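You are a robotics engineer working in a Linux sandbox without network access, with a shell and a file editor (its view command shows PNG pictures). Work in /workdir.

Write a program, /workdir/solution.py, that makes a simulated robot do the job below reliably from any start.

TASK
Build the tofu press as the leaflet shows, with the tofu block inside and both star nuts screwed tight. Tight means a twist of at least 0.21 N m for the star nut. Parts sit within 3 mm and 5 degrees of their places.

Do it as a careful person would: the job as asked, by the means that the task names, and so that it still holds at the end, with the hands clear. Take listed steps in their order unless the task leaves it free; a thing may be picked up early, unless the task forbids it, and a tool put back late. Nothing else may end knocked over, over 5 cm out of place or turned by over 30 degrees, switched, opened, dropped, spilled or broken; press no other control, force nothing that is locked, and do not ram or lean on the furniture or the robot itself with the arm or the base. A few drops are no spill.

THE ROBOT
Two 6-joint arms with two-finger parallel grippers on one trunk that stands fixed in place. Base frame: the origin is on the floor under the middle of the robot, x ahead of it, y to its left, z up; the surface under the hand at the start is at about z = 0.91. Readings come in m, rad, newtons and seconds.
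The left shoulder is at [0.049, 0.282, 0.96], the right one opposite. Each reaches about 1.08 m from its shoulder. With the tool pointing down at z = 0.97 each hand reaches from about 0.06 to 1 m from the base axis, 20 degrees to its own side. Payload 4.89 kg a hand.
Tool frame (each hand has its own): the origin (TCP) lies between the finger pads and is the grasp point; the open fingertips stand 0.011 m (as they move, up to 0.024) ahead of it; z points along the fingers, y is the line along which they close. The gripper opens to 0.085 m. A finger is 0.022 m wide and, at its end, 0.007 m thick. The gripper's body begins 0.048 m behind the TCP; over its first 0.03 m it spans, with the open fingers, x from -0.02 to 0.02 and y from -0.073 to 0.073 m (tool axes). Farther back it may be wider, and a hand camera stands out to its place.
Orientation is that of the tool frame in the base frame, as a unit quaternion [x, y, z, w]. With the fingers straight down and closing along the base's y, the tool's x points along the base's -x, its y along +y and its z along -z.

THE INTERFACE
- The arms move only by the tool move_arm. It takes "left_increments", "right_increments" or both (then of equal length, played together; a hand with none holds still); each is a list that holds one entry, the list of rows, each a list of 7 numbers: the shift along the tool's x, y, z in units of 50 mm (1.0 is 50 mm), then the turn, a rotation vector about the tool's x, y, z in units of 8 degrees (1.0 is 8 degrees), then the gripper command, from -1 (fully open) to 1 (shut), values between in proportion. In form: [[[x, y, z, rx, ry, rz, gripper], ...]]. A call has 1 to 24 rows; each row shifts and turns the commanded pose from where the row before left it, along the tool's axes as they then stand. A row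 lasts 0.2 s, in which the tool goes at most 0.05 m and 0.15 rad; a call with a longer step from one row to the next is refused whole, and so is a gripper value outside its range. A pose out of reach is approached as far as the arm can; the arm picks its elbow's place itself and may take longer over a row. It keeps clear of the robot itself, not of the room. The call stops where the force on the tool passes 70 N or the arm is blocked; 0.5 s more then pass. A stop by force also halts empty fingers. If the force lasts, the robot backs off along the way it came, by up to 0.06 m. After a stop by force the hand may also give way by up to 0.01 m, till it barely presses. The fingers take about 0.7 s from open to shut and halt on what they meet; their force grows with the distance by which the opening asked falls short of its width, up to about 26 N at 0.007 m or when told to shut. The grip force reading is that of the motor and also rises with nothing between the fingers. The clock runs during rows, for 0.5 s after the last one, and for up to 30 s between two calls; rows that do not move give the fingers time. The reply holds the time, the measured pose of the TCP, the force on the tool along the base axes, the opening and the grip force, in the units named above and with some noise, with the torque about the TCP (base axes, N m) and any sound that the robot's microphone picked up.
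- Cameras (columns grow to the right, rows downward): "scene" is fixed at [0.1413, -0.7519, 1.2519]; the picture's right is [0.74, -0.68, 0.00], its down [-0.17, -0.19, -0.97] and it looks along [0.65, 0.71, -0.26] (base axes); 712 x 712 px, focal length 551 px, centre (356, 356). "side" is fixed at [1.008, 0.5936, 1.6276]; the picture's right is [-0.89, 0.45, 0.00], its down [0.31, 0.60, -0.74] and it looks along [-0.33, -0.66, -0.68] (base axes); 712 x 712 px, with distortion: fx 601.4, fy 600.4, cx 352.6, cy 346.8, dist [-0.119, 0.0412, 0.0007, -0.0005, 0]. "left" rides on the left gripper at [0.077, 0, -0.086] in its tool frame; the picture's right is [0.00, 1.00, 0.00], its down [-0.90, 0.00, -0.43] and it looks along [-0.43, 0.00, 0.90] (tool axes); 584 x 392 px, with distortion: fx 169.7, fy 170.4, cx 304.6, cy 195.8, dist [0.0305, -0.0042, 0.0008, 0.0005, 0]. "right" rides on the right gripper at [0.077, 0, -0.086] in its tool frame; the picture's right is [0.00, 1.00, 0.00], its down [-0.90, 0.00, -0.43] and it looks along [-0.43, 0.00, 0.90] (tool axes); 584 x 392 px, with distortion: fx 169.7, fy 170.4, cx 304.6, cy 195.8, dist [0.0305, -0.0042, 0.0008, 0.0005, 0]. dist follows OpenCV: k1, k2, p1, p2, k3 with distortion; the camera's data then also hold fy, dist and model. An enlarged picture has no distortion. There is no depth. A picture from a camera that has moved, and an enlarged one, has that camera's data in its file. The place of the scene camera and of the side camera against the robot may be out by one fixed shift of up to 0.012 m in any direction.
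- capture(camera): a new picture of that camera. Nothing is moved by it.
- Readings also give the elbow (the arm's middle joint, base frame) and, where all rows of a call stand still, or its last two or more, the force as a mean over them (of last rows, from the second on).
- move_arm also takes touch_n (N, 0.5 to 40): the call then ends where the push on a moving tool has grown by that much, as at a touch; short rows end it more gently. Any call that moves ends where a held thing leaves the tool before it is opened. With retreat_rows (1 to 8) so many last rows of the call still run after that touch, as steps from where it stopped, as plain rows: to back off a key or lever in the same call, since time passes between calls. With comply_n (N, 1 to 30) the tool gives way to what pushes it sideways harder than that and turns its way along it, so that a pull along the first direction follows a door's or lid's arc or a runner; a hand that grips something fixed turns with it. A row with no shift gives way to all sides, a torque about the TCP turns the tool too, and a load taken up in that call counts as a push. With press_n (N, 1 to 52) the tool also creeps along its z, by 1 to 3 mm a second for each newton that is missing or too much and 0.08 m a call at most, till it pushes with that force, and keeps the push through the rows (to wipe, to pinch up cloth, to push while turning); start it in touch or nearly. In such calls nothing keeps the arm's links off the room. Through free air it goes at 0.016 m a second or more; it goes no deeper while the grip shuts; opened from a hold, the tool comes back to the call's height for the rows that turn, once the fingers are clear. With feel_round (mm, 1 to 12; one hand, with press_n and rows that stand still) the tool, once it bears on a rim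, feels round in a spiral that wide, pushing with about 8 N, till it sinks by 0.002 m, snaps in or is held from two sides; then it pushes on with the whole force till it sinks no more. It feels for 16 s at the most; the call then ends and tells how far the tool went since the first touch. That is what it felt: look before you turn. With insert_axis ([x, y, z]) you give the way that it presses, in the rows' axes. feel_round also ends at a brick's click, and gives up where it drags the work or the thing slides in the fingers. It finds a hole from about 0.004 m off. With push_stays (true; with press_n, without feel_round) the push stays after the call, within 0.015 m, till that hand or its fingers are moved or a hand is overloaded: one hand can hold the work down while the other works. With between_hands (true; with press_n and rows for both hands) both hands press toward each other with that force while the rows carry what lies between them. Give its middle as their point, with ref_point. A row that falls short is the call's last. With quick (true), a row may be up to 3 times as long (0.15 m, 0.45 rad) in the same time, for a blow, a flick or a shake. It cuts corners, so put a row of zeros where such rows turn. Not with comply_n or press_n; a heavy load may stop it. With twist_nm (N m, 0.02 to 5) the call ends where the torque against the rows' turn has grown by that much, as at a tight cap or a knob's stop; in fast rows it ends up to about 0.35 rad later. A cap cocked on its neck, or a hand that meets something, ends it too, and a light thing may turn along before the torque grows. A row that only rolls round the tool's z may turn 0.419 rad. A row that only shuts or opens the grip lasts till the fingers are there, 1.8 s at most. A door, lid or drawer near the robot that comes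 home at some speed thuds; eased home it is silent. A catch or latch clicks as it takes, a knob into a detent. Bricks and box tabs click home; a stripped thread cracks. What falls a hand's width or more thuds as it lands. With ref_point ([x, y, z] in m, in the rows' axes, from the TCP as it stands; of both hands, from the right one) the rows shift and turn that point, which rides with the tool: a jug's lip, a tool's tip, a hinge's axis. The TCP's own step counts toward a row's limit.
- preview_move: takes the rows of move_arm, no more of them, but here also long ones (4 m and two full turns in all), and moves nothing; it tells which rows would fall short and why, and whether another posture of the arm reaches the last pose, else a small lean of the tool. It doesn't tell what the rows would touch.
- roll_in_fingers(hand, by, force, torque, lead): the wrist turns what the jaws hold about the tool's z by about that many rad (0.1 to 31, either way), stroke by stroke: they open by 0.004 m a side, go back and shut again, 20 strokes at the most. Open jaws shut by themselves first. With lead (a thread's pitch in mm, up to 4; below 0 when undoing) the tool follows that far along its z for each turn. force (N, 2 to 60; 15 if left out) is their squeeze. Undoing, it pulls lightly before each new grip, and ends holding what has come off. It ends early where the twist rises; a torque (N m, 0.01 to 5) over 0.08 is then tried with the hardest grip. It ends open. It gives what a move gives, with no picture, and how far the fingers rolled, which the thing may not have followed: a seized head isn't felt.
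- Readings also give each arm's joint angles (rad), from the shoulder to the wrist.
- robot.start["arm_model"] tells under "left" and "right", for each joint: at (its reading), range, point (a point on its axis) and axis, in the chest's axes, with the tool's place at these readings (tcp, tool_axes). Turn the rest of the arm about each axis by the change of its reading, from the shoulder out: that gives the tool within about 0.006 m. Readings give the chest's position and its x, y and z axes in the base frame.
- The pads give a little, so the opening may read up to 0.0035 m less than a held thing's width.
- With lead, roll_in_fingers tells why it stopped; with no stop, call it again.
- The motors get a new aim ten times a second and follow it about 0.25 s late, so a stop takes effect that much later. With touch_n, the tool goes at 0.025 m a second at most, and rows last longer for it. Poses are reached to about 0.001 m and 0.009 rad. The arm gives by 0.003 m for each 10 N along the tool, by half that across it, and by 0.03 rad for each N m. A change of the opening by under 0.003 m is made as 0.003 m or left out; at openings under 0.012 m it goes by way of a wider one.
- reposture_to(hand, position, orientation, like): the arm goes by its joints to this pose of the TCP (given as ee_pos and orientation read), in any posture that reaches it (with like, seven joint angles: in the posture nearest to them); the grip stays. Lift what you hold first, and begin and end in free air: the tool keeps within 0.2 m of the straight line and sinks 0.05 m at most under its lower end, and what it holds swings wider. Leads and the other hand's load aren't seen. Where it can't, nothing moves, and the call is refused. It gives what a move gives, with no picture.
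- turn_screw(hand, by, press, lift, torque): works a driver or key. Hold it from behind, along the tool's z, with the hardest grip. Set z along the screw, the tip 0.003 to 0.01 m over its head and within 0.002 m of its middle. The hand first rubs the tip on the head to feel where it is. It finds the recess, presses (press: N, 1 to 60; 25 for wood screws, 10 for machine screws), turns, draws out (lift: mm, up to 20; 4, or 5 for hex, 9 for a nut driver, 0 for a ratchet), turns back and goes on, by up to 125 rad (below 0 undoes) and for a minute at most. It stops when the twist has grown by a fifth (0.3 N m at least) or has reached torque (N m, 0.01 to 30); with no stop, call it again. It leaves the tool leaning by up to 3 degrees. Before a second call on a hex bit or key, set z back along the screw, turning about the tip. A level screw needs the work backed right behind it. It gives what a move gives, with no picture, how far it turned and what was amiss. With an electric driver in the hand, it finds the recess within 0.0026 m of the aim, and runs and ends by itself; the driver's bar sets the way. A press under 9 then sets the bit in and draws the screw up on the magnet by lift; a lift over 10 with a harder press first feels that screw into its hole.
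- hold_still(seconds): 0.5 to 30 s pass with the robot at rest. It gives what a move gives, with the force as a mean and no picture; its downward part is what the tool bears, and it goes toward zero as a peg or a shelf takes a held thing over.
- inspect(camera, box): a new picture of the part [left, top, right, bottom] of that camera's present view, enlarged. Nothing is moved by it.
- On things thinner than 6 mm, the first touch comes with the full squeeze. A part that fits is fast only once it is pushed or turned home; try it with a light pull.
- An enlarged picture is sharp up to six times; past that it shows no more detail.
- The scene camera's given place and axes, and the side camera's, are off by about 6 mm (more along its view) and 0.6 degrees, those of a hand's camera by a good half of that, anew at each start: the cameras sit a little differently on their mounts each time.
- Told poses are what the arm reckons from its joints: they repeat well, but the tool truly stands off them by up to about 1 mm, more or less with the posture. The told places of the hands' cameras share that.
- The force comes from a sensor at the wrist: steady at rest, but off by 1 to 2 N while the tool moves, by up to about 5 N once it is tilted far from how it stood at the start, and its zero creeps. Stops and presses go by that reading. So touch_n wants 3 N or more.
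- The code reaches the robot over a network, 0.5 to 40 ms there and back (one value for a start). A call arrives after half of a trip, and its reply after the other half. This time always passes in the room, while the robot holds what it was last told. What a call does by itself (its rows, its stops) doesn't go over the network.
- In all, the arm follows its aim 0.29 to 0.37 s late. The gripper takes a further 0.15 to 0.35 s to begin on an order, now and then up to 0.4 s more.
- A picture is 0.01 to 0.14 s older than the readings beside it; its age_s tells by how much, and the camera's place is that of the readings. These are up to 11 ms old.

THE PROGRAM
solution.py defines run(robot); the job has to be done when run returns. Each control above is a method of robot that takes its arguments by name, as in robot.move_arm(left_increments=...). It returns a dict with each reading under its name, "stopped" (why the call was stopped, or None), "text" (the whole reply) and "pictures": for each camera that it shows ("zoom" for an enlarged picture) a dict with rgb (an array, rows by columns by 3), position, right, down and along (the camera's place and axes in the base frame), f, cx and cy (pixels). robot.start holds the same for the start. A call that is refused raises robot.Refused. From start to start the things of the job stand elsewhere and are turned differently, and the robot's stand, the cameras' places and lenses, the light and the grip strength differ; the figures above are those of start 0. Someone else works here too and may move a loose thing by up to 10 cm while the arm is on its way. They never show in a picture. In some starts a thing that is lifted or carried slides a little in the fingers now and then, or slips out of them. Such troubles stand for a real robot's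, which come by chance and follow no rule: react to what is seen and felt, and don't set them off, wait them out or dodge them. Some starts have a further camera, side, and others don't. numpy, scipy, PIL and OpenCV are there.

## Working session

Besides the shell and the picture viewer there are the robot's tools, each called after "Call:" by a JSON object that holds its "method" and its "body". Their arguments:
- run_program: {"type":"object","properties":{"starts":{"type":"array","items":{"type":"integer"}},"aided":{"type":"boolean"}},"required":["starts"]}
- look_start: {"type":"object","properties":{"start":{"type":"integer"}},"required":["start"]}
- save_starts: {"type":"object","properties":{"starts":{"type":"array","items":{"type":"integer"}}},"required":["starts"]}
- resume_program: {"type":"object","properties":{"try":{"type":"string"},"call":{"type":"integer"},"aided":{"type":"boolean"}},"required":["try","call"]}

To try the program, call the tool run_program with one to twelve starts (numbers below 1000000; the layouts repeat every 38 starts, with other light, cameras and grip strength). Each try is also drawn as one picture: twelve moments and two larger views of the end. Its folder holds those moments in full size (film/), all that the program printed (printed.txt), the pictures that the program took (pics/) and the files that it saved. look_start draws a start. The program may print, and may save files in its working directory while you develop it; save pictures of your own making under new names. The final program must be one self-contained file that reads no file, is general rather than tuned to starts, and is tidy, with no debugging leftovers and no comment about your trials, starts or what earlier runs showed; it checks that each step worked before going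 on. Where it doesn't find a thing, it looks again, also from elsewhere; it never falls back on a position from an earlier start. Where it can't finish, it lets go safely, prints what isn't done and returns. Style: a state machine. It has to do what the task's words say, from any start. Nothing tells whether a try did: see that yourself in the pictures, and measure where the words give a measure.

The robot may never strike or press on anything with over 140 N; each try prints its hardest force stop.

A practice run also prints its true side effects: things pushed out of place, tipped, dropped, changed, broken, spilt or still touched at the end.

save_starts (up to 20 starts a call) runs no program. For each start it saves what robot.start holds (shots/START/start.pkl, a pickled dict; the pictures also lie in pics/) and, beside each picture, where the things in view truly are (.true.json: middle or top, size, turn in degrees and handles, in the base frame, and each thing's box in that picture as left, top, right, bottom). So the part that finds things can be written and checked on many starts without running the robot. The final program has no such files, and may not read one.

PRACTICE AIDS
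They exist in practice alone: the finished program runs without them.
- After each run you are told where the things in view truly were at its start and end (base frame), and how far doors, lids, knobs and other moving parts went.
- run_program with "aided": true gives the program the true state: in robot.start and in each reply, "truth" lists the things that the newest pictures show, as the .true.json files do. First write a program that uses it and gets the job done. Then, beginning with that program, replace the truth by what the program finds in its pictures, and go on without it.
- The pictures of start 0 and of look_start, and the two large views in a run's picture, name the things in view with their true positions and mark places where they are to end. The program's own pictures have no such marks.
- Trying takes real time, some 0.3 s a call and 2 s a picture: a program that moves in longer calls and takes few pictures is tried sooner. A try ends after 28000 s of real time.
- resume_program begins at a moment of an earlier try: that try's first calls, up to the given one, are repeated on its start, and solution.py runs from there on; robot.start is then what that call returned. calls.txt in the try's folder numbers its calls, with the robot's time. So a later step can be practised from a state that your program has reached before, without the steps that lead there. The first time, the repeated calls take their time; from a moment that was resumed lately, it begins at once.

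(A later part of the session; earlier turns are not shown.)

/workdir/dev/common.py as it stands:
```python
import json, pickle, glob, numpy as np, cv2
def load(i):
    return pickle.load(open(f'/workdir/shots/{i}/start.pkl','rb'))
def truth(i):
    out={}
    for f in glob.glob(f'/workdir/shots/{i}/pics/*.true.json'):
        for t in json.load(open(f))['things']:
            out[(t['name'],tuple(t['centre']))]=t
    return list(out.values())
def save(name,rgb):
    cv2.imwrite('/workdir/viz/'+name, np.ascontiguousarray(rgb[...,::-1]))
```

Call:
{"method": "run_program", "body": {"starts": [0], "aided": true}}

```text
start 0: the program ran to its end; ended at 0 s after 10 calls; force stops 0; side effects: none; picture: runs/003_start0/film.png
truly, at the start (base frame, m): press base middle [0.752, -0.055, 0.967], turned -142.0 degrees; long mould board middle [0.916, 0.116, 0.943], turned -143.0 degrees; short mould board middle [0.863, 0.186, 0.94], turned -143.0 degrees; long mould board middle [0.942, 0.081, 0.943], turned -143.0 degrees; short mould board middle [0.89, 0.151, 0.94], turned -143.0 degrees; drain grid middle [0.546, -0.325, 0.914], turned -71.0 degrees; tofu block middle [0.534, -0.16, 0.931], turned -112.0 degrees; pressing lid middle [0.628, -0.234, 0.926], turned 133.0 degrees; press bar middle [0.634, 0.017, 0.917], turned -130.0 degrees; star nut middle [0.464, -0.27, 0.921], turned -90.0 degrees; star nut middle [0.393, -0.21, 0.921], turned 48.0 degrees; tofu dish middle [0.534, -0.16, 0.915], turned -112.0 degrees; trivet middle [0.707, -0.396, 0.919], turned -135.0 degrees; measuring jug middle [0.87, -0.233, 0.982], turned -105.0 degrees
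truly, at the end (base frame, m): press base middle [0.752, -0.055, 0.967], turned -142.0 degrees; long mould board middle [0.916, 0.116, 0.943], turned -143.0 degrees; short mould board middle [0.863, 0.186, 0.94], turned -143.0 degrees; long mould board middle [0.942, 0.081, 0.943], turned -143.0 degrees; short mould board middle [0.89, 0.151, 0.94], turned -143.0 degrees; drain grid middle [0.546, -0.325, 0.914], turned -71.0 degrees; tofu block middle [0.534, -0.16, 0.931], turned -112.0 degrees; pressing lid middle [0.628, -0.234, 0.926], turned 133.0 degrees; press bar middle [0.634, 0.017, 0.917], turned -130.0 degrees; star nut middle [0.464, -0.27, 0.921], turned -90.0 degrees; star nut middle [0.393, -0.21, 0.921], turned 48.0 degrees; tofu dish middle [0.534, -0.16, 0.915], turned -112.0 degrees; trivet middle [0.707, -0.396, 0.919], turned -135.0 degrees; measuring jug middle [0.87, -0.233, 0.982], turned -105.0 degrees
18.2, 'cx': -1365.6, 'cy': 618.6, 'age_s': 0.027, 'rgb': (712, 712, 3)}
5.09 times; it has an f, cx and cy of its own
{'position': array([ 0.1413, -0.7519,  1.2519]), 'right': array([ 0.7364, -0.6766,  0.    ]), 'down': array([-0.1748, -0.1903, -0.966 ]), 'along': array([ 0.6536,  0.7114, -0.2584]), 'f': 2804.5, 'cx': -935.8, 'cy': 233.9, 'age_s': 0.047, 'rgb': (712, 712, 3)}
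5.48 times; it has an f, cx and cy of its own
{'position': array([ 0.1413, -0.7519,  1.2519]), 'right': array([ 0.7364, -0.6766,  0.    ]), 'down': array([-0.1748, -0.1903, -0.966 ]), 'along': array([ 0.6536,  0.7114, -0.2584]), 'f': 3020.2, 'cx': -1172.1, 'cy': -76.7, 'age_s': 0.024, 'rgb': (712, 712, 3)}
5.93 times; it has an f, cx and cy of its own
{'position': array([ 0.1413, -0.7519,  1.2519]), 'right': array([ 0.7364, -0.6766,  0.    ]), 'down': array([-0.1748, -0.1903, -0.966 ]), 'along': array([ 0.6536,  0.7114, -0.2584]), 'f': 3271.9, 'cx': 450.9, 'cy': 213.6, 'age_s': 0.034, 'rgb': (712, 712, 3)}
3.75 times; it has an f, cx and cy of its own
{'position': array([ 0.1413, -0.7519,  1.2519]), 'right': array([ 0.7364, -0.6766,  0.    ]), 'down': array([-0.1748, -0.1903, -0.966 ]), 'along': array([ 0.6536,  0.7114, -0.2584]), 'f': 2066.5, 'cx': 472.2, 'cy': -89.9, 'age_s': 0.054, 'rgb': (712, 712, 3)}
3.80 times; it has an f, cx and cy of its own
{'position': array([1.008 , 0.5936, 1.6276]), 'right': array([-0.892,  0.452,  0.   ]), 'down': array([ 0.3055,  0.603 , -0.7369]), 'along': array([-0.3331, -0.6574, -0.676 ]), 'f': 2286.8, 'cx': 718.0, 'cy': -241.0, 'age_s': 0.05, 'rgb': (712, 712, 3)}
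3.92 times; it has an f, cx and cy of its own
{'position': array([1.008 , 0.5936, 1.6276]), 'right': array([-0.892,  0.452,  0.   ]), 'down': array([ 0.3055,  0.603 , -0.7369]), 'along': array([-0.3331, -0.6574, -0.676 ]), 'f': 2359.1, 'cx': 445.5, 'cy': 263.9, 'age_s': 0.036, 'rgb': (712, 712, 3)}
4.41 times; it has an f, cx and cy of its own
{'position': array([1.008 , 0.5936, 1.6276]), 'right': array([-0.892,  0.452,  0.   ]), 'down': array([ 0.3055,  0.603 , -0.7369]), 'along': array([-0.3331, -0.6574, -0.676 ]), 'f': 2652.3, 'cx': 233.4, 'cy': 653.9, 'age_s': 0.056, 'rgb': (712, 712, 3)}
2.59 times; it has an f, cx and cy of its own
{'position': array([1.008 , 0.5936, 1.6276]), 'right': array([-0.892,  0.452,  0.   ]), 'down': array([ 0.3055,  0.603 , -0.7369]), 'along': array([-0.3331, -0.6574, -0.676 ]), 'f': 1557.8, 'cx': 1030.3, 'cy': 649.7, 'age_s': 0.043, 'rgb': (712, 712, 3)}
```

```bash
cd /workdir && ls -R runs/003_start0 | head -80; cat runs/003_start0/calls.txt; head -c 1500 runs/003_start0/printed.txt
```

```text
runs/003_start0:
calls.txt
film
film.png
pics
printed.txt
solution.py

runs/003_start0/film:
00_0s.png
01_0s.png
02_0s.png
03_0s.png
04_0s.png
05_0s.png
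06_0s.png
07_0s.png
08_0s.png
09_0s.png
10_0s.png
11_0s.png

runs/003_start0/pics:
000_left.json
000_left.png
000_right.json
000_right.png
000_scene.json
000_scene.png
000_side.json
000_side.png
001_zoom.json
001_zoom.png
002_zoom.json
002_zoom.png
003_zoom.json
003_zoom.png
004_zoom.json
004_zoom.png
005_zoom.json
005_zoom.png
006_zoom.json
006_zoom.png
007_zoom.json
007_zoom.png
008_zoom.json
008_zoom.png
009_zoom.json
009_zoom.png
010_zoom.json
010_zoom.png
1 0.1 s inspect
2 0.1 s inspect
3 0.1 s inspect
4 0.1 s inspect
5 0.1 s inspect
6 0.1 s inspect
7 0.2 s inspect
8 0.2 s inspect
9 0.2 s inspect
10 0.2 s inspect
['Refused', 'start']
2.54 times; it has an f, cx and cy of its own
{'position': array([ 0.1413, -0.7519,  1.2519]), 'right': array([ 0.7364, -0.6766,  0.    ]), 'down': array([-0.1748, -0.1903, -0.966 ]), 'along': array([ 0.6536,  0.7114, -0.2584]), 'f': 1402.2, 'cx': -193.3, 'cy': 295.0, 'age_s': 0.041, 'rgb': (712, 712, 3)}
5.84 times; it has an f, cx and cy of its own
{'position': array([ 0.1413, -0.7519,  1.2519]), 'right': array([ 0.7364, -0.6766,  0.    ]), 'down': array([-0.1748, -0.1903, -0.966 ]), 'along': array([ 0.6536,  0.7114, -0.2584]), 'f': 3218.2, 'cx': -1365.6, 'cy': 618.6, 'age_s': 0.027, 'rgb': (712, 712, 3)}
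5.09 times; it has an f, cx and cy of its own
{'position': array([ 0.1413, -0.7519,  1.2519]), 'right': array([ 0.7364, -0.6766,  0.    ]), 'down': array([-0.1748, -0.1903, -0.966 ]), 'along': array([ 0.6536,  0.7114, -0.2584]), 'f': 2804.5, 'cx': -935.8, 'cy': 233.9, 'age_s': 0.047, 'rgb': (712, 712, 3)}
5.48 times; it has an f, cx and cy of its own
{'position': array([ 0.1413, -0.7519,  1.2519]), 'right': array([ 0.7364, -0.6766,  0.    ]), 'down': array([-0.1748, -0.1903, -0.966 ]), 'along': array([ 0.6536,  0.7114, -0.2584]), 'f': 3020.2, 'cx': -1172.1, 'cy': -76.7, 'age_s': 0.024, 'rgb': (712, 712, 3)}
5.93 times; it has an f, cx and cy of its own
{'position': array([ 0.1413, -0.7519,  1.2519]), 'right': array([ 0.7364, -0.6766,  0.    ]), 'down': array([-0.1748, -0.1903, -0.966 ]), 'along': array([ 0.6536,  0.7114, -0.2584]), 'f': 3271.9, 'cx': 4
```

```bash
cd /workdir && cat > dev/mont.py <<'EOF'
import sys, cv2, numpy as np
out=sys.argv[1]; cols=int(sys.argv[2]); w=int(sys.argv[3]); fs=sys.argv[4:]
ims=[]
for f in fs:
    im=cv2.imread(f); h=int(im.shape[0]*w/im.shape[1]); im=cv2.resize(im,(w,h),interpolation=cv2.INTER_AREA if w<im.shape[1] else cv2.INTER_CUBIC)
    cv2.putText(im,f.split('/')[-1][:-4],(5,18),0,0.55,(0,255,255),1); ims.append(im)
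H=max(i.shape[0] for i in ims)
ims=[np.pad(i,((0,H-i.shape[0]),(0,0),(0,0))) for i in ims]
while len(ims)%cols: ims.append(np.zeros_like(ims[0]))
cv2.imwrite('/workdir/viz/'+out,np.vstack([np.hstack(ims[k:k+cols]) for k in range(0,len(ims),cols)]))
EOF
python3 dev/mont.py a.png 3 640 runs/003_start0/pics/00{1,5,6,7,8,9}_zoom.png
cat > solution.py <<'EOF'
import numpy as np
def run(robot):
    for cam,box in [('scene',[0,180,290,470]),('scene',[10,190,130,310]),('scene',[130,180,250,300]),('scene',[30,270,150,390]),('scene',[140,250,260,370]),('scene',[90,300,210,420]),
                    ('scene',[30,430,280,640]),('scene',[190,330,400,520]),('scene',[330,330,520,470])]:
        r=robot.inspect(camera=cam,box=box)
EOF
```

```text
(no output)
```

View /workdir/viz/a.png

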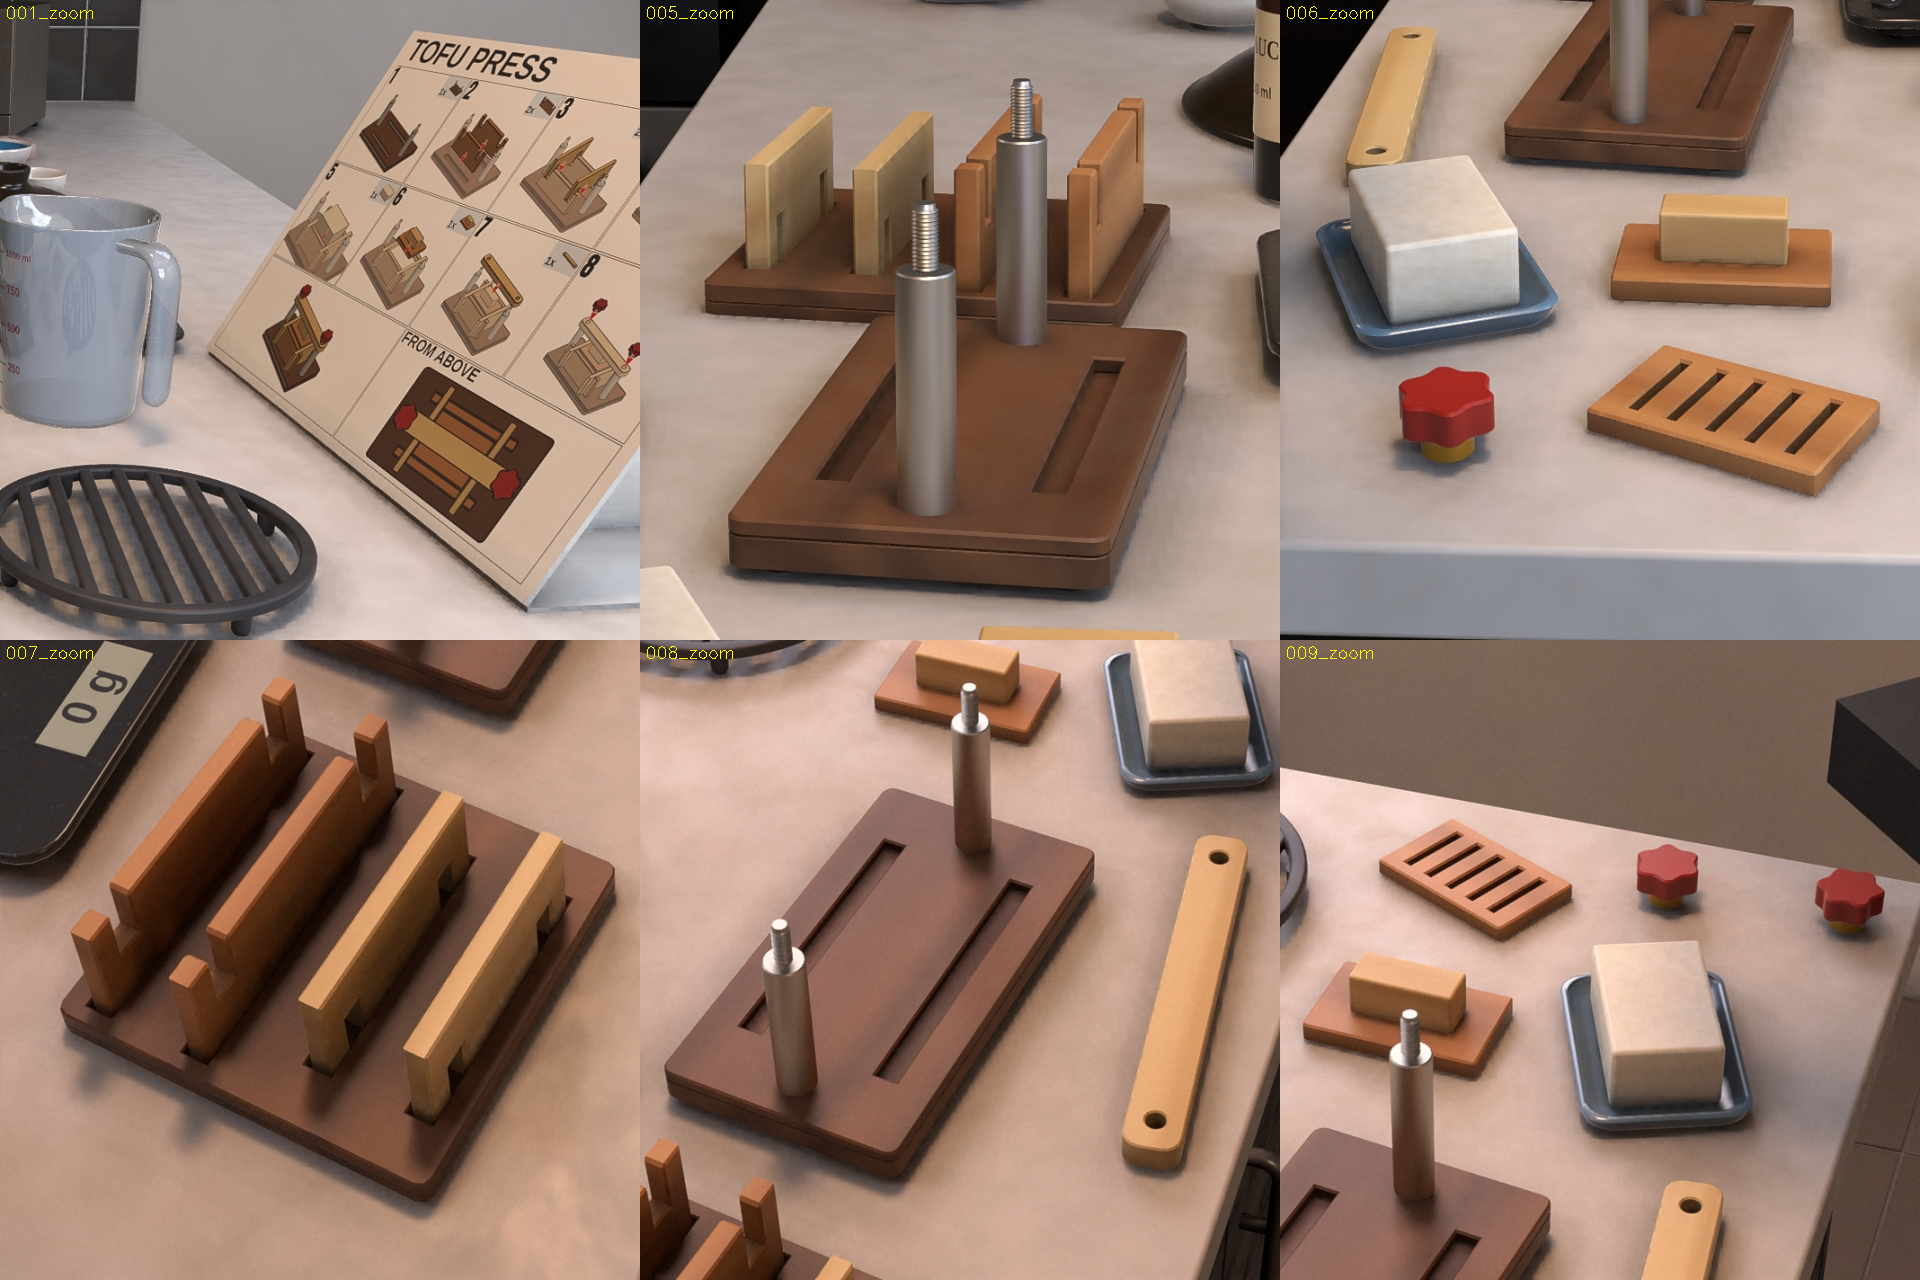

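Call:
{"method": "run_program", "body": {"starts": [2], "aided": true}}

```text
start 2: the program ran to its end; ended at 0 s after 9 calls; force stops 0; side effects: none; picture: runs/004_start2/film.png
truly, at the start (base frame, m): press base middle [0.72, 0.055, 0.967], turned -138.0 degrees; long mould board middle [0.863, 0.237, 0.943], turned -148.0 degrees; short mould board middle [0.817, 0.312, 0.94], turned -148.0 degrees; long mould board middle [0.886, 0.2, 0.943], turned -148.0 degrees; short mould board middle [0.84, 0.275, 0.94], turned -148.0 degrees; drain grid middle [0.485, -0.206, 0.914], turned -126.0 degrees; tofu block middle [0.516, -0.049, 0.931], turned -132.0 degrees; pressing lid middle [0.607, -0.126, 0.926], turned -56.0 degrees; press bar middle [0.657, 0.151, 0.917], turned -132.0 degrees; star nut middle [0.428, -0.152, 0.921], turned 153.0 degrees; star nut middle [0.517, -0.266, 0.921], turned 136.0 degrees; tofu dish middle [0.516, -0.049, 0.915], turned -132.0 degrees; trivet middle [0.672, -0.29, 0.919], turned -135.0 degrees; measuring jug middle [0.834, -0.127, 0.982], turned -105.0 degrees; board rack middle [0.852, 0.256, 0.916], turned -148.0 degrees
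truly, at the end (base frame, m): press base middle [0.72, 0.055, 0.967], turned -138.0 degrees; long mould board middle [0.863, 0.237, 0.943], turned -148.0 degrees; short mould board middle [0.817, 0.312, 0.94], turned -148.0 degrees; long mould board middle [0.886, 0.2, 0.943], turned -148.0 degrees; short mould board middle [0.84, 0.275, 0.94], turned -148.0 degrees; drain grid middle [0.485, -0.206, 0.914], turned -126.0 degrees; tofu block middle [0.516, -0.049, 0.931], turned -132.0 degrees; pressing lid middle [0.607, -0.126, 0.926], turned -56.0 degrees; press bar middle [0.657, 0.151, 0.917], turned -132.0 degrees; star nut middle [0.428, -0.152, 0.921], turned 153.0 degrees; star nut middle [0.517, -0.266, 0.921], turned 136.0 degrees; tofu dish middle [0.516, -0.049, 0.915], turned -132.0 degrees; trivet middle [0.672, -0.29, 0.919], turned -135.0 degrees; measuring jug middle [0.834, -0.127, 0.982], turned -105.0 degrees; board rack middle [0.852, 0.256, 0.916], turned -148.0 degrees
```

```bash
cd /workdir && python3 dev/mont.py a.png 3 660 runs/004_start2/pics/00{2,3,4,5,6,7}_zoom.png
```

```text
(no output)
```

View /workdir/viz/a.png

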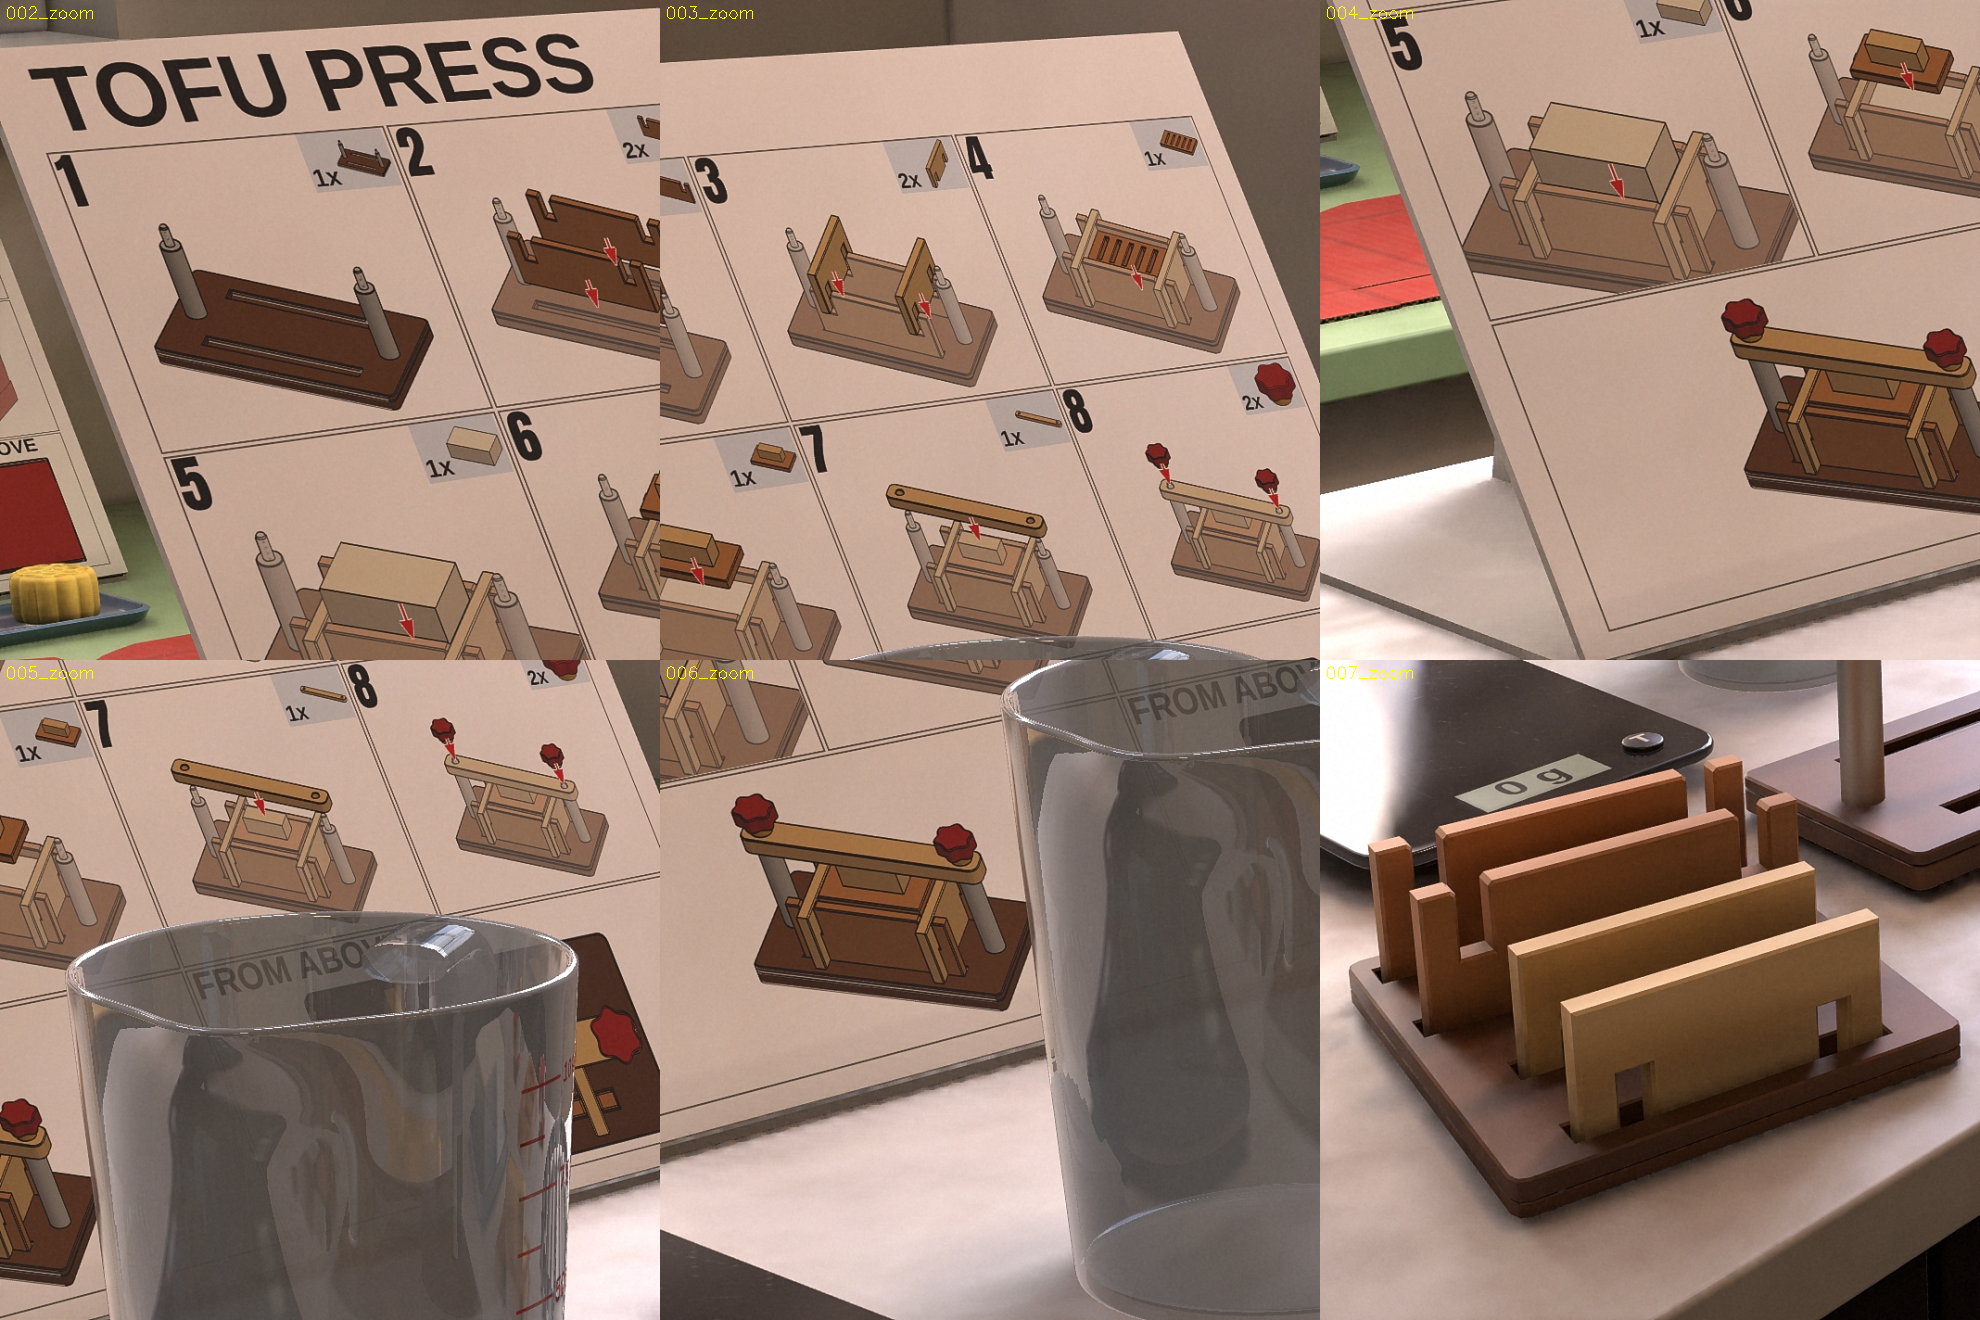

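```bash
cd /workdir/dev && cat > m2.py <<'EOF'
from common import *
L=np.array([0.06,0.42]);R=np.array([0.06,-0.42])
names=set()
for i in range(38):
    T=truth(i); s=f'{i:2d} '
    for n,a in [('press base','B'),('long mould board','L'),('short mould board','S'),('drain grid','G'),('tofu block','T'),('pressing lid','Li'),('press bar','Ba'),('star nut','N')]:
        for t in T:
            names.add(t['name'])
            if t['name']==n:
                c=np.array(t['centre'][:2])
                if a in 'LS': s+=f"{a}{np.linalg.norm(c-L)*100:.0f} "
                else: s+=f"{a}{np.linalg.norm(c-L)*100:.0f}/{np.linalg.norm(c-R)*100:.0f} "
                if a in('B','T','Ba'): s+=f"({t['yaw']%180:.0f}) "
    s+=' rack yaw %.0f'%([t for t in T if t['name']=='long mould board'][0]['yaw']%180)
    print(s)
print(names)
sz={}
for i in range(38):
    for t in truth(i): sz.setdefault(t['name'],set()).add((tuple(t['size']),tuple(t['foot_top_z'])))
print(sz)
import matplotlib
EOF
python3 m2.py; python3 -c "import numba" ; which gcc g++; python3 --version
```

```text
 0 B84/78 (38) L91 L94 S84 S87 G89/50 T75/54 (68) Li87/60 Ba70/72 (50) N80/43 N71/39  rack yaw 37
 1 B73/78 (40) L81 L84 S76 S78 G70/45 T63/58 (60) Li78/62 Ba63/76 (46) N61/44 N80/53  rack yaw 27
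 2 B75/81 (42) L82 L85 S76 S79 G76/48 T65/59 (48) Li77/62 Ba65/83 (48) N68/46 N82/48  rack yaw 32
 3 B85/78 (41) L91 L95 S83 S87 G90/55 T73/56 (45) Li87/64 Ba73/75 (45) N79/42 N79/48  rack yaw 46
 4 B82/86 (35) L89 L93 S82 S85 G74/54 T70/65 (51) Li84/69 Ba69/83 (38) N66/47 N64/55  rack yaw 44
 5 B76/86 (33) L88 L91 S82 S85 G79/55 T62/63 (51) Li77/65 Ba66/86 (45) N63/54 N66/47  rack yaw 35
 6 B76/81 (46) L82 L85 S77 S79 G75/52 T61/60 (52) Li77/64 Ba64/82 (37) N62/50 N63/41  rack yaw 30
 7 B74/81 (44) L85 L89 S77 S81 G74/48 T64/60 (50) Li75/62 Ba65/83 (40) N62/40 N63/50  rack yaw 62
 8 B83/87 (46) L92 L96 S85 S88 G83/55 T71/65 (33) Li83/67 Ba71/87 (38) N72/50 N66/53  rack yaw 51
 9 B68/73 (46) L72 L76 S64 S68 G74/42 T58/53 (47) Li72/54 Ba57/71 (37) N59/40 N64/42  rack yaw 49
10 B79/80 (47) L88 L91 S83 S85 G84/52 T69/59 (43) Li78/61 Ba68/78 (55) N68/43 N73/46  rack yaw 24
11 B70/78 (38) L77 L81 S69 S73 G72/46 T56/58 (49) Li68/57 Ba58/80 (53) N56/48 N59/43  rack yaw 66
12 B74/83 (44) L82 L85 S75 S78 G73/53 T56/64 (39) Li73/66 Ba64/87 (32) N57/54 N65/50  rack yaw 42
13 B73/83 (44) L87 L90 S81 S84 G72/58 T63/64 (45) Li75/67 Ba65/86 (44) N75/51 N65/48  rack yaw 32
14 B85/81 (53) L92 L97 S84 S88 G86/54 T72/60 (45) Li84/65 Ba72/81 (47) N71/48 N78/44  rack yaw 64
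15 B88/79 (42) L92 L96 S85 S88 G91/50 T77/56 (51) Li92/65 Ba78/74 (38) N76/43 N84/48  rack yaw 32
16 B75/73 (46) L79 L83 S73 S76 G78/45 T66/52 (41) Li77/55 Ba60/74 (45) N60/43 N69/38  rack yaw 35
17 B84/74 (52) L90 L94 S82 S86 G89/44 T72/48 (46) Li85/60 Ba71/68 (54) N87/52 N75/37  rack yaw 46
18 B80/85 (48) L90 L94 S81 S85 G85/56 T71/64 (37) Li81/68 Ba70/83 (44) N69/53 N63/47  rack yaw 71
19 B74/89 (34) L85 L88 S79 S82 G74/54 T58/70 (45) Li69/66 Ba63/90 (42) N55/60 N65/54  rack yaw 36
20 B84/79 (48) L92 L96 S85 S89 G87/50 T72/57 (46) Li86/62 Ba72/79 (35) N78/46 N75/38  rack yaw 34
21 B81/92 (47) L88 L91 S81 S84 G74/59 T63/70 (46) Li78/69 Ba68/90 (35) N76/76 N65/60  rack yaw 45
22 B70/73 (41) L76 L80 S68 S72 G75/41 T56/53 (45) Li68/51 Ba55/73 (45) N59/42 N65/42  rack yaw 53
23 B69/79 (39) L76 L79 S69 S72 G72/46 T56/59 (43) Li68/61 Ba58/78 (49) N59/49 N66/52  rack yaw 40
24 B78/82 (45) L89 L93 S81 S85 G83/49 T68/58 (37) Li82/65 Ba67/80 (40) N78/55 N69/46  rack yaw 48
25 B69/75 (39) L75 L79 S67 S71 G68/42 T56/56 (39) Li70/54 Ba56/73 (46) N60/45 N79/43  rack yaw 50
26 B79/81 (42) L88 L91 S82 S85 G79/53 T66/61 (51) Li77/65 Ba68/82 (51) N63/47 N72/48  rack yaw 30
27 B73/75 (41) L81 L85 S73 S77 G80/46 T61/54 (41) Li76/57 Ba60/72 (40) N62/43 N70/43  rack yaw 50
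28 B74/90 (39) L86 L89 S80 S83 G74/59 T59/70 (32) Li71/72 Ba62/88 (59) N58/52 N65/59  rack yaw 43
29 B74/84 (46) L89 L93 S83 S86 G78/55 T62/64 (39) Li76/67 Ba65/85 (41) N70/50 N60/49  rack yaw 39
30 B83/72 (50) L89 L94 S81 S85 G90/47 T75/51 (34) Li88/57 Ba71/72 (35) N81/39 N73/40  rack yaw 60
31 B74/68 (46) L79 L83 S73 S76 G79/44 T63/47 (36) Li78/53 Ba61/70 (51) N85/39 N71/37  rack yaw 33
32 B75/80 (45) L82 L86 S75 S79 G79/50 T62/58 (46) Li72/62 Ba65/77 (41) N71/49 N64/43  rack yaw 42
33 B70/68 (46) L75 L79 S67 S71 G74/37 T57/51 (49) Li69/49 Ba55/70 (45) N64/40 N63/34  rack yaw 47
34 B82/72 (47) L89 L93 S81 S85 G91/45 T76/52 (28) Li86/57 Ba71/72 (54) N76/35 N81/38  rack yaw 42
35 B76/85 (49) L88 L91 S81 S84 G76/52 T63/59 (52) Li74/68 Ba66/87 (58) N59/48 N77/59  rack yaw 43
36 B79/86 (46) L88 L91 S80 S84 G80/55 T71/65 (38) Li84/68 Ba68/85 (43) N70/49 N66/54  rack yaw 45
37 B85/77 (48) L91 L95 S82 S86 G90/48 T73/55 (51) Li87/59 Ba71/73 (37) N72/44 N78/45  rack yaw 67
{'star nut', 'press base', 'tofu dish', 'board rack', 'drain grid', 'measuring jug', 'short mould board', 'press leaflet', 'long mould board', 'press bar', 'trivet', 'tofu block', 'pressing lid'}
{'press base': {((0.212, 0.116, 0.114), (0.91, 1.024))}, 'long mould board': {((0.136, 0.01, 0.056), (0.915, 0.971))}, 'short mould board': {((0.104, 0.01, 0.05), (0.915, 0.965))}, 'drain grid': {((0.088, 0.055, 0.009), (0.91, 0.919))}, 'tofu block': {((0.084, 0.052, 0.033), (0.915, 0.948))}, 'pressing lid': {((0.088, 0.055, 0.031), (0.91, 0.941))}, 'press bar': {((0.204, 0.026, 0.014), (0.91, 0.924))}, 'star nut': {((0.03, 0.034, 0.023), (0.91, 0.933))}, 'tofu dish': {((0.112, 0.08, 0.01), (0.91, 0.92))}, 'trivet': {((0.18, 0.18, 0.018), (0.91, 0.928))}, 'measuring jug': {((0.173, 0.12, 0.145), (0.91, 1.055))}, 'board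 rack': {((0.154, 0.164, 0.013), (0.91, 0.923))}, 'press leaflet': {((0.42, 0.193, 0.265), (0.91, 1.175))}}
Python 3.13.15Traceback (most recent call last):
  File "/workdir/dev/m2.py", line 21, in <module>
    import matplotlib
ModuleNotFoundError: No module named 'matplotlib'
Traceback (most recent call last):
  File "<string>", line 1, in <module>
    import numba
ModuleNotFoundError: No module named 'numba'
which: no gcc in (/usr/local/sbin:/usr/local/bin:/usr/sbin:/usr/bin:/sbin:/bin)
which: no g++ in (/usr/local/sbin:/usr/local/bin:/usr/sbin:/usr/bin:/sbin:/bin)
```

```bash
cd /workdir && cat > dev/lib0.py <<'EOF'
import numpy as np, time, pickle
from scipy.spatial.transform import Rotation as Rot
def down(yaw_deg, tilt_deg=0):
    # tool x points along yaw; tilt about tool y
    a=np.radians(yaw_deg); x=np.array([np.cos(a),np.sin(a),0]); z=np.array([0,0,-1.]); y=np.cross(z,x)
    return np.stack([x,y,z],1)@Rot.from_rotvec([0,np.radians(tilt_deg),0]).as_matrix()
class B:
    def __init__(s,robot):
        s.r=robot; s.last=robot.start; s.g={'left':-1,'right':-1}; s.log=[]
    def pose(s,h):
        return np.array(s.last[h+'_ee_pos']), Rot.from_quat(s.last[h+'_orientation']).as_matrix()
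    def rows(s,h,p,R,step=0.045,ang=0.14,g=None):
        p0,R0=s.pose(h); p=np.array(p,float)
        rv=Rot.from_matrix(R0.T@R).as_rotvec()
        n=max(1,int(np.ceil(max(np.linalg.norm(p-p0)/step,np.linalg.norm(rv)/ang))))
        out=[]
        for k in range(n):
            Rk=R0@Rot.from_rotvec(rv*k/n).as_matrix()
            out.append(list(Rk.T@(p-p0)/n/0.05)+list(np.degrees(rv)/n/8)+[s.g[h] if g is None else g])
        return [[float(v) for v in r] for r in out]
    def go(s,h,p,R,step=0.045,ang=0.14,g=None,**kw):
        if g is not None: s.g[h]=g
        rows=s.rows(h,p,R,step,ang)
        while rows:
            s.last=s.r.move_arm(**{h+'_increments':[rows[:24]]},**kw); rows=rows[24:]
            if s.last['stopped']: break
        q,Q=s.pose(h)
        print(h,'go',np.round(p,4),'err mm',np.round((q-p)*1e3,2),'deg',np.round(np.degrees(Rot.from_matrix(Q@R.T).as_rotvec()),2),s.last['stopped'],'t',s.last['time_s'],'F',s.last[h+'_contact_force'],'gap',s.last[h+'_finger_gap'],s.last[h+'_gripper_force'],list(s.last.get('pictures',{})))
        return s.last
    def grip(s,h,g,n=1):
        s.g[h]=g
        s.last=s.r.move_arm(**{h+'_increments':[[[0,0,0,0,0,0,g]]*n]})
        print(h,'grip',g,'gap',s.last[h+'_finger_gap'],'force',s.last[h+'_gripper_force'],'t',s.last['time_s'])
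    def shot(s,h,box=None,tag=''):
        r=s.r.capture(camera=h) if box is None else s.r.inspect(camera=h,box=[int(b) for b in box])
        pic=r['pictures']['zoom' if box is not None else h]
        s.log.append(dict(tag=tag,hand=h,pic=pic,pose=s.pose(h) if h in s.g else None,gap=s.last.get(h+'_finger_gap')))
        return r
    def aim(s,h,P,half):
        p,R=s.pose(h); c=p+R@np.array([0.077,0,-0.086])
        ax=R@np.array([[0,1,0],[-0.902,0,-0.431],[-0.431,0,0.902]]).T
        d=(np.array(P)-c)@ax; u=304.6+169.7*d[0]/d[2]; v=195.8+170*d[1]/d[2]
        w=max(49,169.7*half/d[2])
        return [max(0,u-w),max(0,v-w*0.67),min(584,u+w),min(392,v+w*0.67)]
    def dump(s,name='log.pkl'):
        pickle.dump(s.log,open(name,'wb'))
EOF
cat > solution.py <<'EOF'
import sys,os,time
sys.path.insert(0,'/workdir/dev')
import numpy as np
print(os.getcwd(), os.listdir('.'))
from lib0 import *
def run(robot):
    b=B(robot)
    T={}
    for t in robot.start['truth'] : T.setdefault(t['name'],[]).append(t)
    print(T.keys())
    t0=time.time()
    r=b.go('right',[0.5,-0.25,1.2],down(180))
    print(time.time()-t0, r['text'], r.keys())
    for k in range(3):
        r=b.go('right',[0.5,-0.25,1.2],down(180))
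    for k in range(2):
        b.grip('right',-1); print(b.pose('right')[0])
    for g in [-0.5,0,0.5,0.7,0.8,0.9,1,0.5,0.48,0.45,0.2,-1]:
        b.grip('right',g)
    t0=time.time()
    r=b.shot('right'); print(time.time()-t0,r['text'],r.keys())
    for box in ([250,60,350,127],[250,60,350,160],[200,0,400,134],[0,0,584,392],[280,100,320,130]):
        t0=time.time()
        r=b.shot('right',box); print(time.time()-t0,r['text'],{k:(v.shape if hasattr(v,'shape') and v.ndim>1 else v) for k,v in r['pictures']['zoom'].items()})
    r=robot.preview_move(left_increments=[[[-12,-2,4,0,0,0,-1]]]); print(r['text'],r.keys())
    r=robot.hold_still(seconds=0.5); print(r['text'],r.keys())
EOF
```

```text
(no output)
```

Call:
{"method": "run_program", "body": {"starts": [33], "aided": true}}

```text
start 33: the program ran to its end; ended at 22 s after 26 calls; force stops 0; side effects: none; picture: runs/005_start33/film.png
truly, at the start (base frame, m): press base middle [0.608, -0.014, 0.967], turned 46.0 degrees; long mould board middle [0.755, 0.133, 0.943], turned -133.0 degrees; short mould board middle [0.691, 0.194, 0.94], turned -133.0 degrees; long mould board middle [0.787, 0.103, 0.943], turned -133.0 degrees; short mould board middle [0.723, 0.164, 0.94], turned -133.0 degrees; drain grid middle [0.391, -0.247, 0.914], turned -151.0 degrees; tofu block middle [0.395, -0.04, 0.931], turned -131.0 degrees; pressing lid middle [0.462, -0.141, 0.926], turned -37.0 degrees; press bar middle [0.515, 0.108, 0.917], turned -135.0 degrees; star nut middle [0.357, -0.146, 0.921], turned 142.0 degrees; star nut middle [0.291, -0.166, 0.921], turned 150.0 degrees; trivet middle [0.566, -0.325, 0.919], turned -135.0 degrees; measuring jug middle [0.728, -0.162,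 0.982], turned -105.0 degrees; tofu dish middle [0.395, -0.04, 0.915], turned -131.0 degrees; press leaflet middle [0.803, -0.423, 1.043], turned -135.0 degrees
truly, at the end (base frame, m): press base middle [0.608, -0.014, 0.967], turned 46.0 degrees; long mould board middle [0.755, 0.133, 0.943], turned -133.0 degrees; short mould board middle [0.691, 0.194, 0.94], turned -133.0 degrees; long mould board middle [0.787, 0.103, 0.943], turned -133.0 degrees; short mould board middle [0.723, 0.164, 0.94], turned -133.0 degrees; drain grid middle [0.391, -0.247, 0.914], turned -151.0 degrees; tofu block middle [0.395, -0.04, 0.931], turned -131.0 degrees; pressing lid middle [0.462, -0.141, 0.926], turned -37.0 degrees; press bar middle [0.515, 0.108, 0.917], turned -135.0 degrees; star nut middle [0.357, -0.146, 0.921], turned 142.0 degrees; star nut middle [0.291, -0.166, 0.921], turned 150.0 degrees; trivet middle [0.566, -0.325, 0.919], turned -135.0 degrees; measuring jug middle [0.728, -0.162, 0.982], turned -105.0 degrees; tofu dish middle [0.395, -0.04, 0.915], turned -131.0 degrees; press leaflet middle [0.803, -0.423, 1.043], turned -135.0 degrees
043 2.96 times; it has an f, cx and cy of its own {'position': array([ 0.4239, -0.2501,  1.2867]), 'right': array([-6.e-04,  1.e+00,  0.e+00]), 'down': array([9.024e-01, 5.000e-04, 4.309e-01]), 'along': array([ 4.309e-01,  3.000e-04, -9.024e-01]), 'f': 501.9, 'cx': 305.5, 'cy': 565.8, 'age_s': 0.02, 'rgb': (391, 584, 3)}
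0.978609561920166 1.03 times; it has an f, cx and cy of its own {'position': array([ 0.4239, -0.2501,  1.2867]), 'right': array([-6.e-04,  1.e+00,  1.e-04]), 'down': array([9.024e-01, 5.000e-04, 4.309e-01]), 'along': array([ 4.309e-01,  3.000e-04, -9.024e-01]), 'f': 175.5, 'cx': 302.4, 'cy': 196.0, 'age_s': 0.04, 'rgb': (391, 584, 3)}
0.6971127986907959 13.31 times; it has an f, cx and cy of its own {'position': array([ 0.4239, -0.2501,  1.2867]), 'right': array([-6.e-04,  1.e+00,  1.e-04]), 'down': array([9.024e-01, 5.000e-04, 4.309e-01]), 'along': array([ 4.309e-01,  3.000e-04, -9.024e-01]), 'f': 2259.1, 'cx': 352.9, 'cy': 1259.9, 'age_s': 0.027, 'rgb': (391, 584, 3)}
left hand would fall short: row 1 (row 1: joint 3 at its end (1 is at the shoulder); short by 0.206 m and 0.0 rad; no clear posture reaches the last pose from here) dict_keys(['stopped', 'text', 'left hand would fall short', 'truth', 'pictures'])
time_s: 22.2
left_ee_pos: [0.425, 0.2103, 1.2615]
left_orientation: [0.0, 1.0, 0.0, 0.0]
left_contact_force: [0.2, -0.5, -0.3]
left_mean force: [0.16, -0.51, -0.25]
left_wrist_torque: [0.06, 0.02, -0.01]
left_finger_gap: 0.0851
left_gripper_force: 0.1
left_joint angles: [0.197, -0.171, 0.0, 1.419, 1.246, 1.571, 0.197]
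left_elbow: [-0.013, 0.427, 1.379]
right_ee_pos: [0.5, -0.2499, 1.2006]
right_orientation: [0.0, 1.0, 0.0, 0.001]
right_contact_force: [1.0, -0.5, 0.0]
right_mean force: [0.83, -0.43, 0.11]
right_wrist_torque: [0.08, 0.15, 0.0]
right_finger_gap: 0.0851
right_gripper_force: 0.1
right_joint angles: [0.082, -0.084, 0.0, 1.503, 1.421, 1.571, 0.08]
right_elbow: [0.0241, -0.4161, 1.384]
chest position: [-0.0, 0.0, 0.96]
chest axes: [[1.0, 0.0, 0.0], [0.0, 1.0, 0.0], [0.0, 0.0, 1.0]] dict_keys(['stopped', 'text', 'time_s', 'left_ee_pos', 'left_orientation', 'left_contact_force', 'left_mean force', 'left_wrist_torque', 'left_finger_gap', 'left_gripper_force', 'left_joint angles', 'left_elbow', 'right_ee_pos', 'right_orientation', 'right_contact_force', 'right_mean force', 'right_wrist_torque', 'right_finger_gap', 'right_gripper_force', 'right_joint angles', 'right_elbow', 'chest position', 'chest axes', 'truth', 'pictures'])
```

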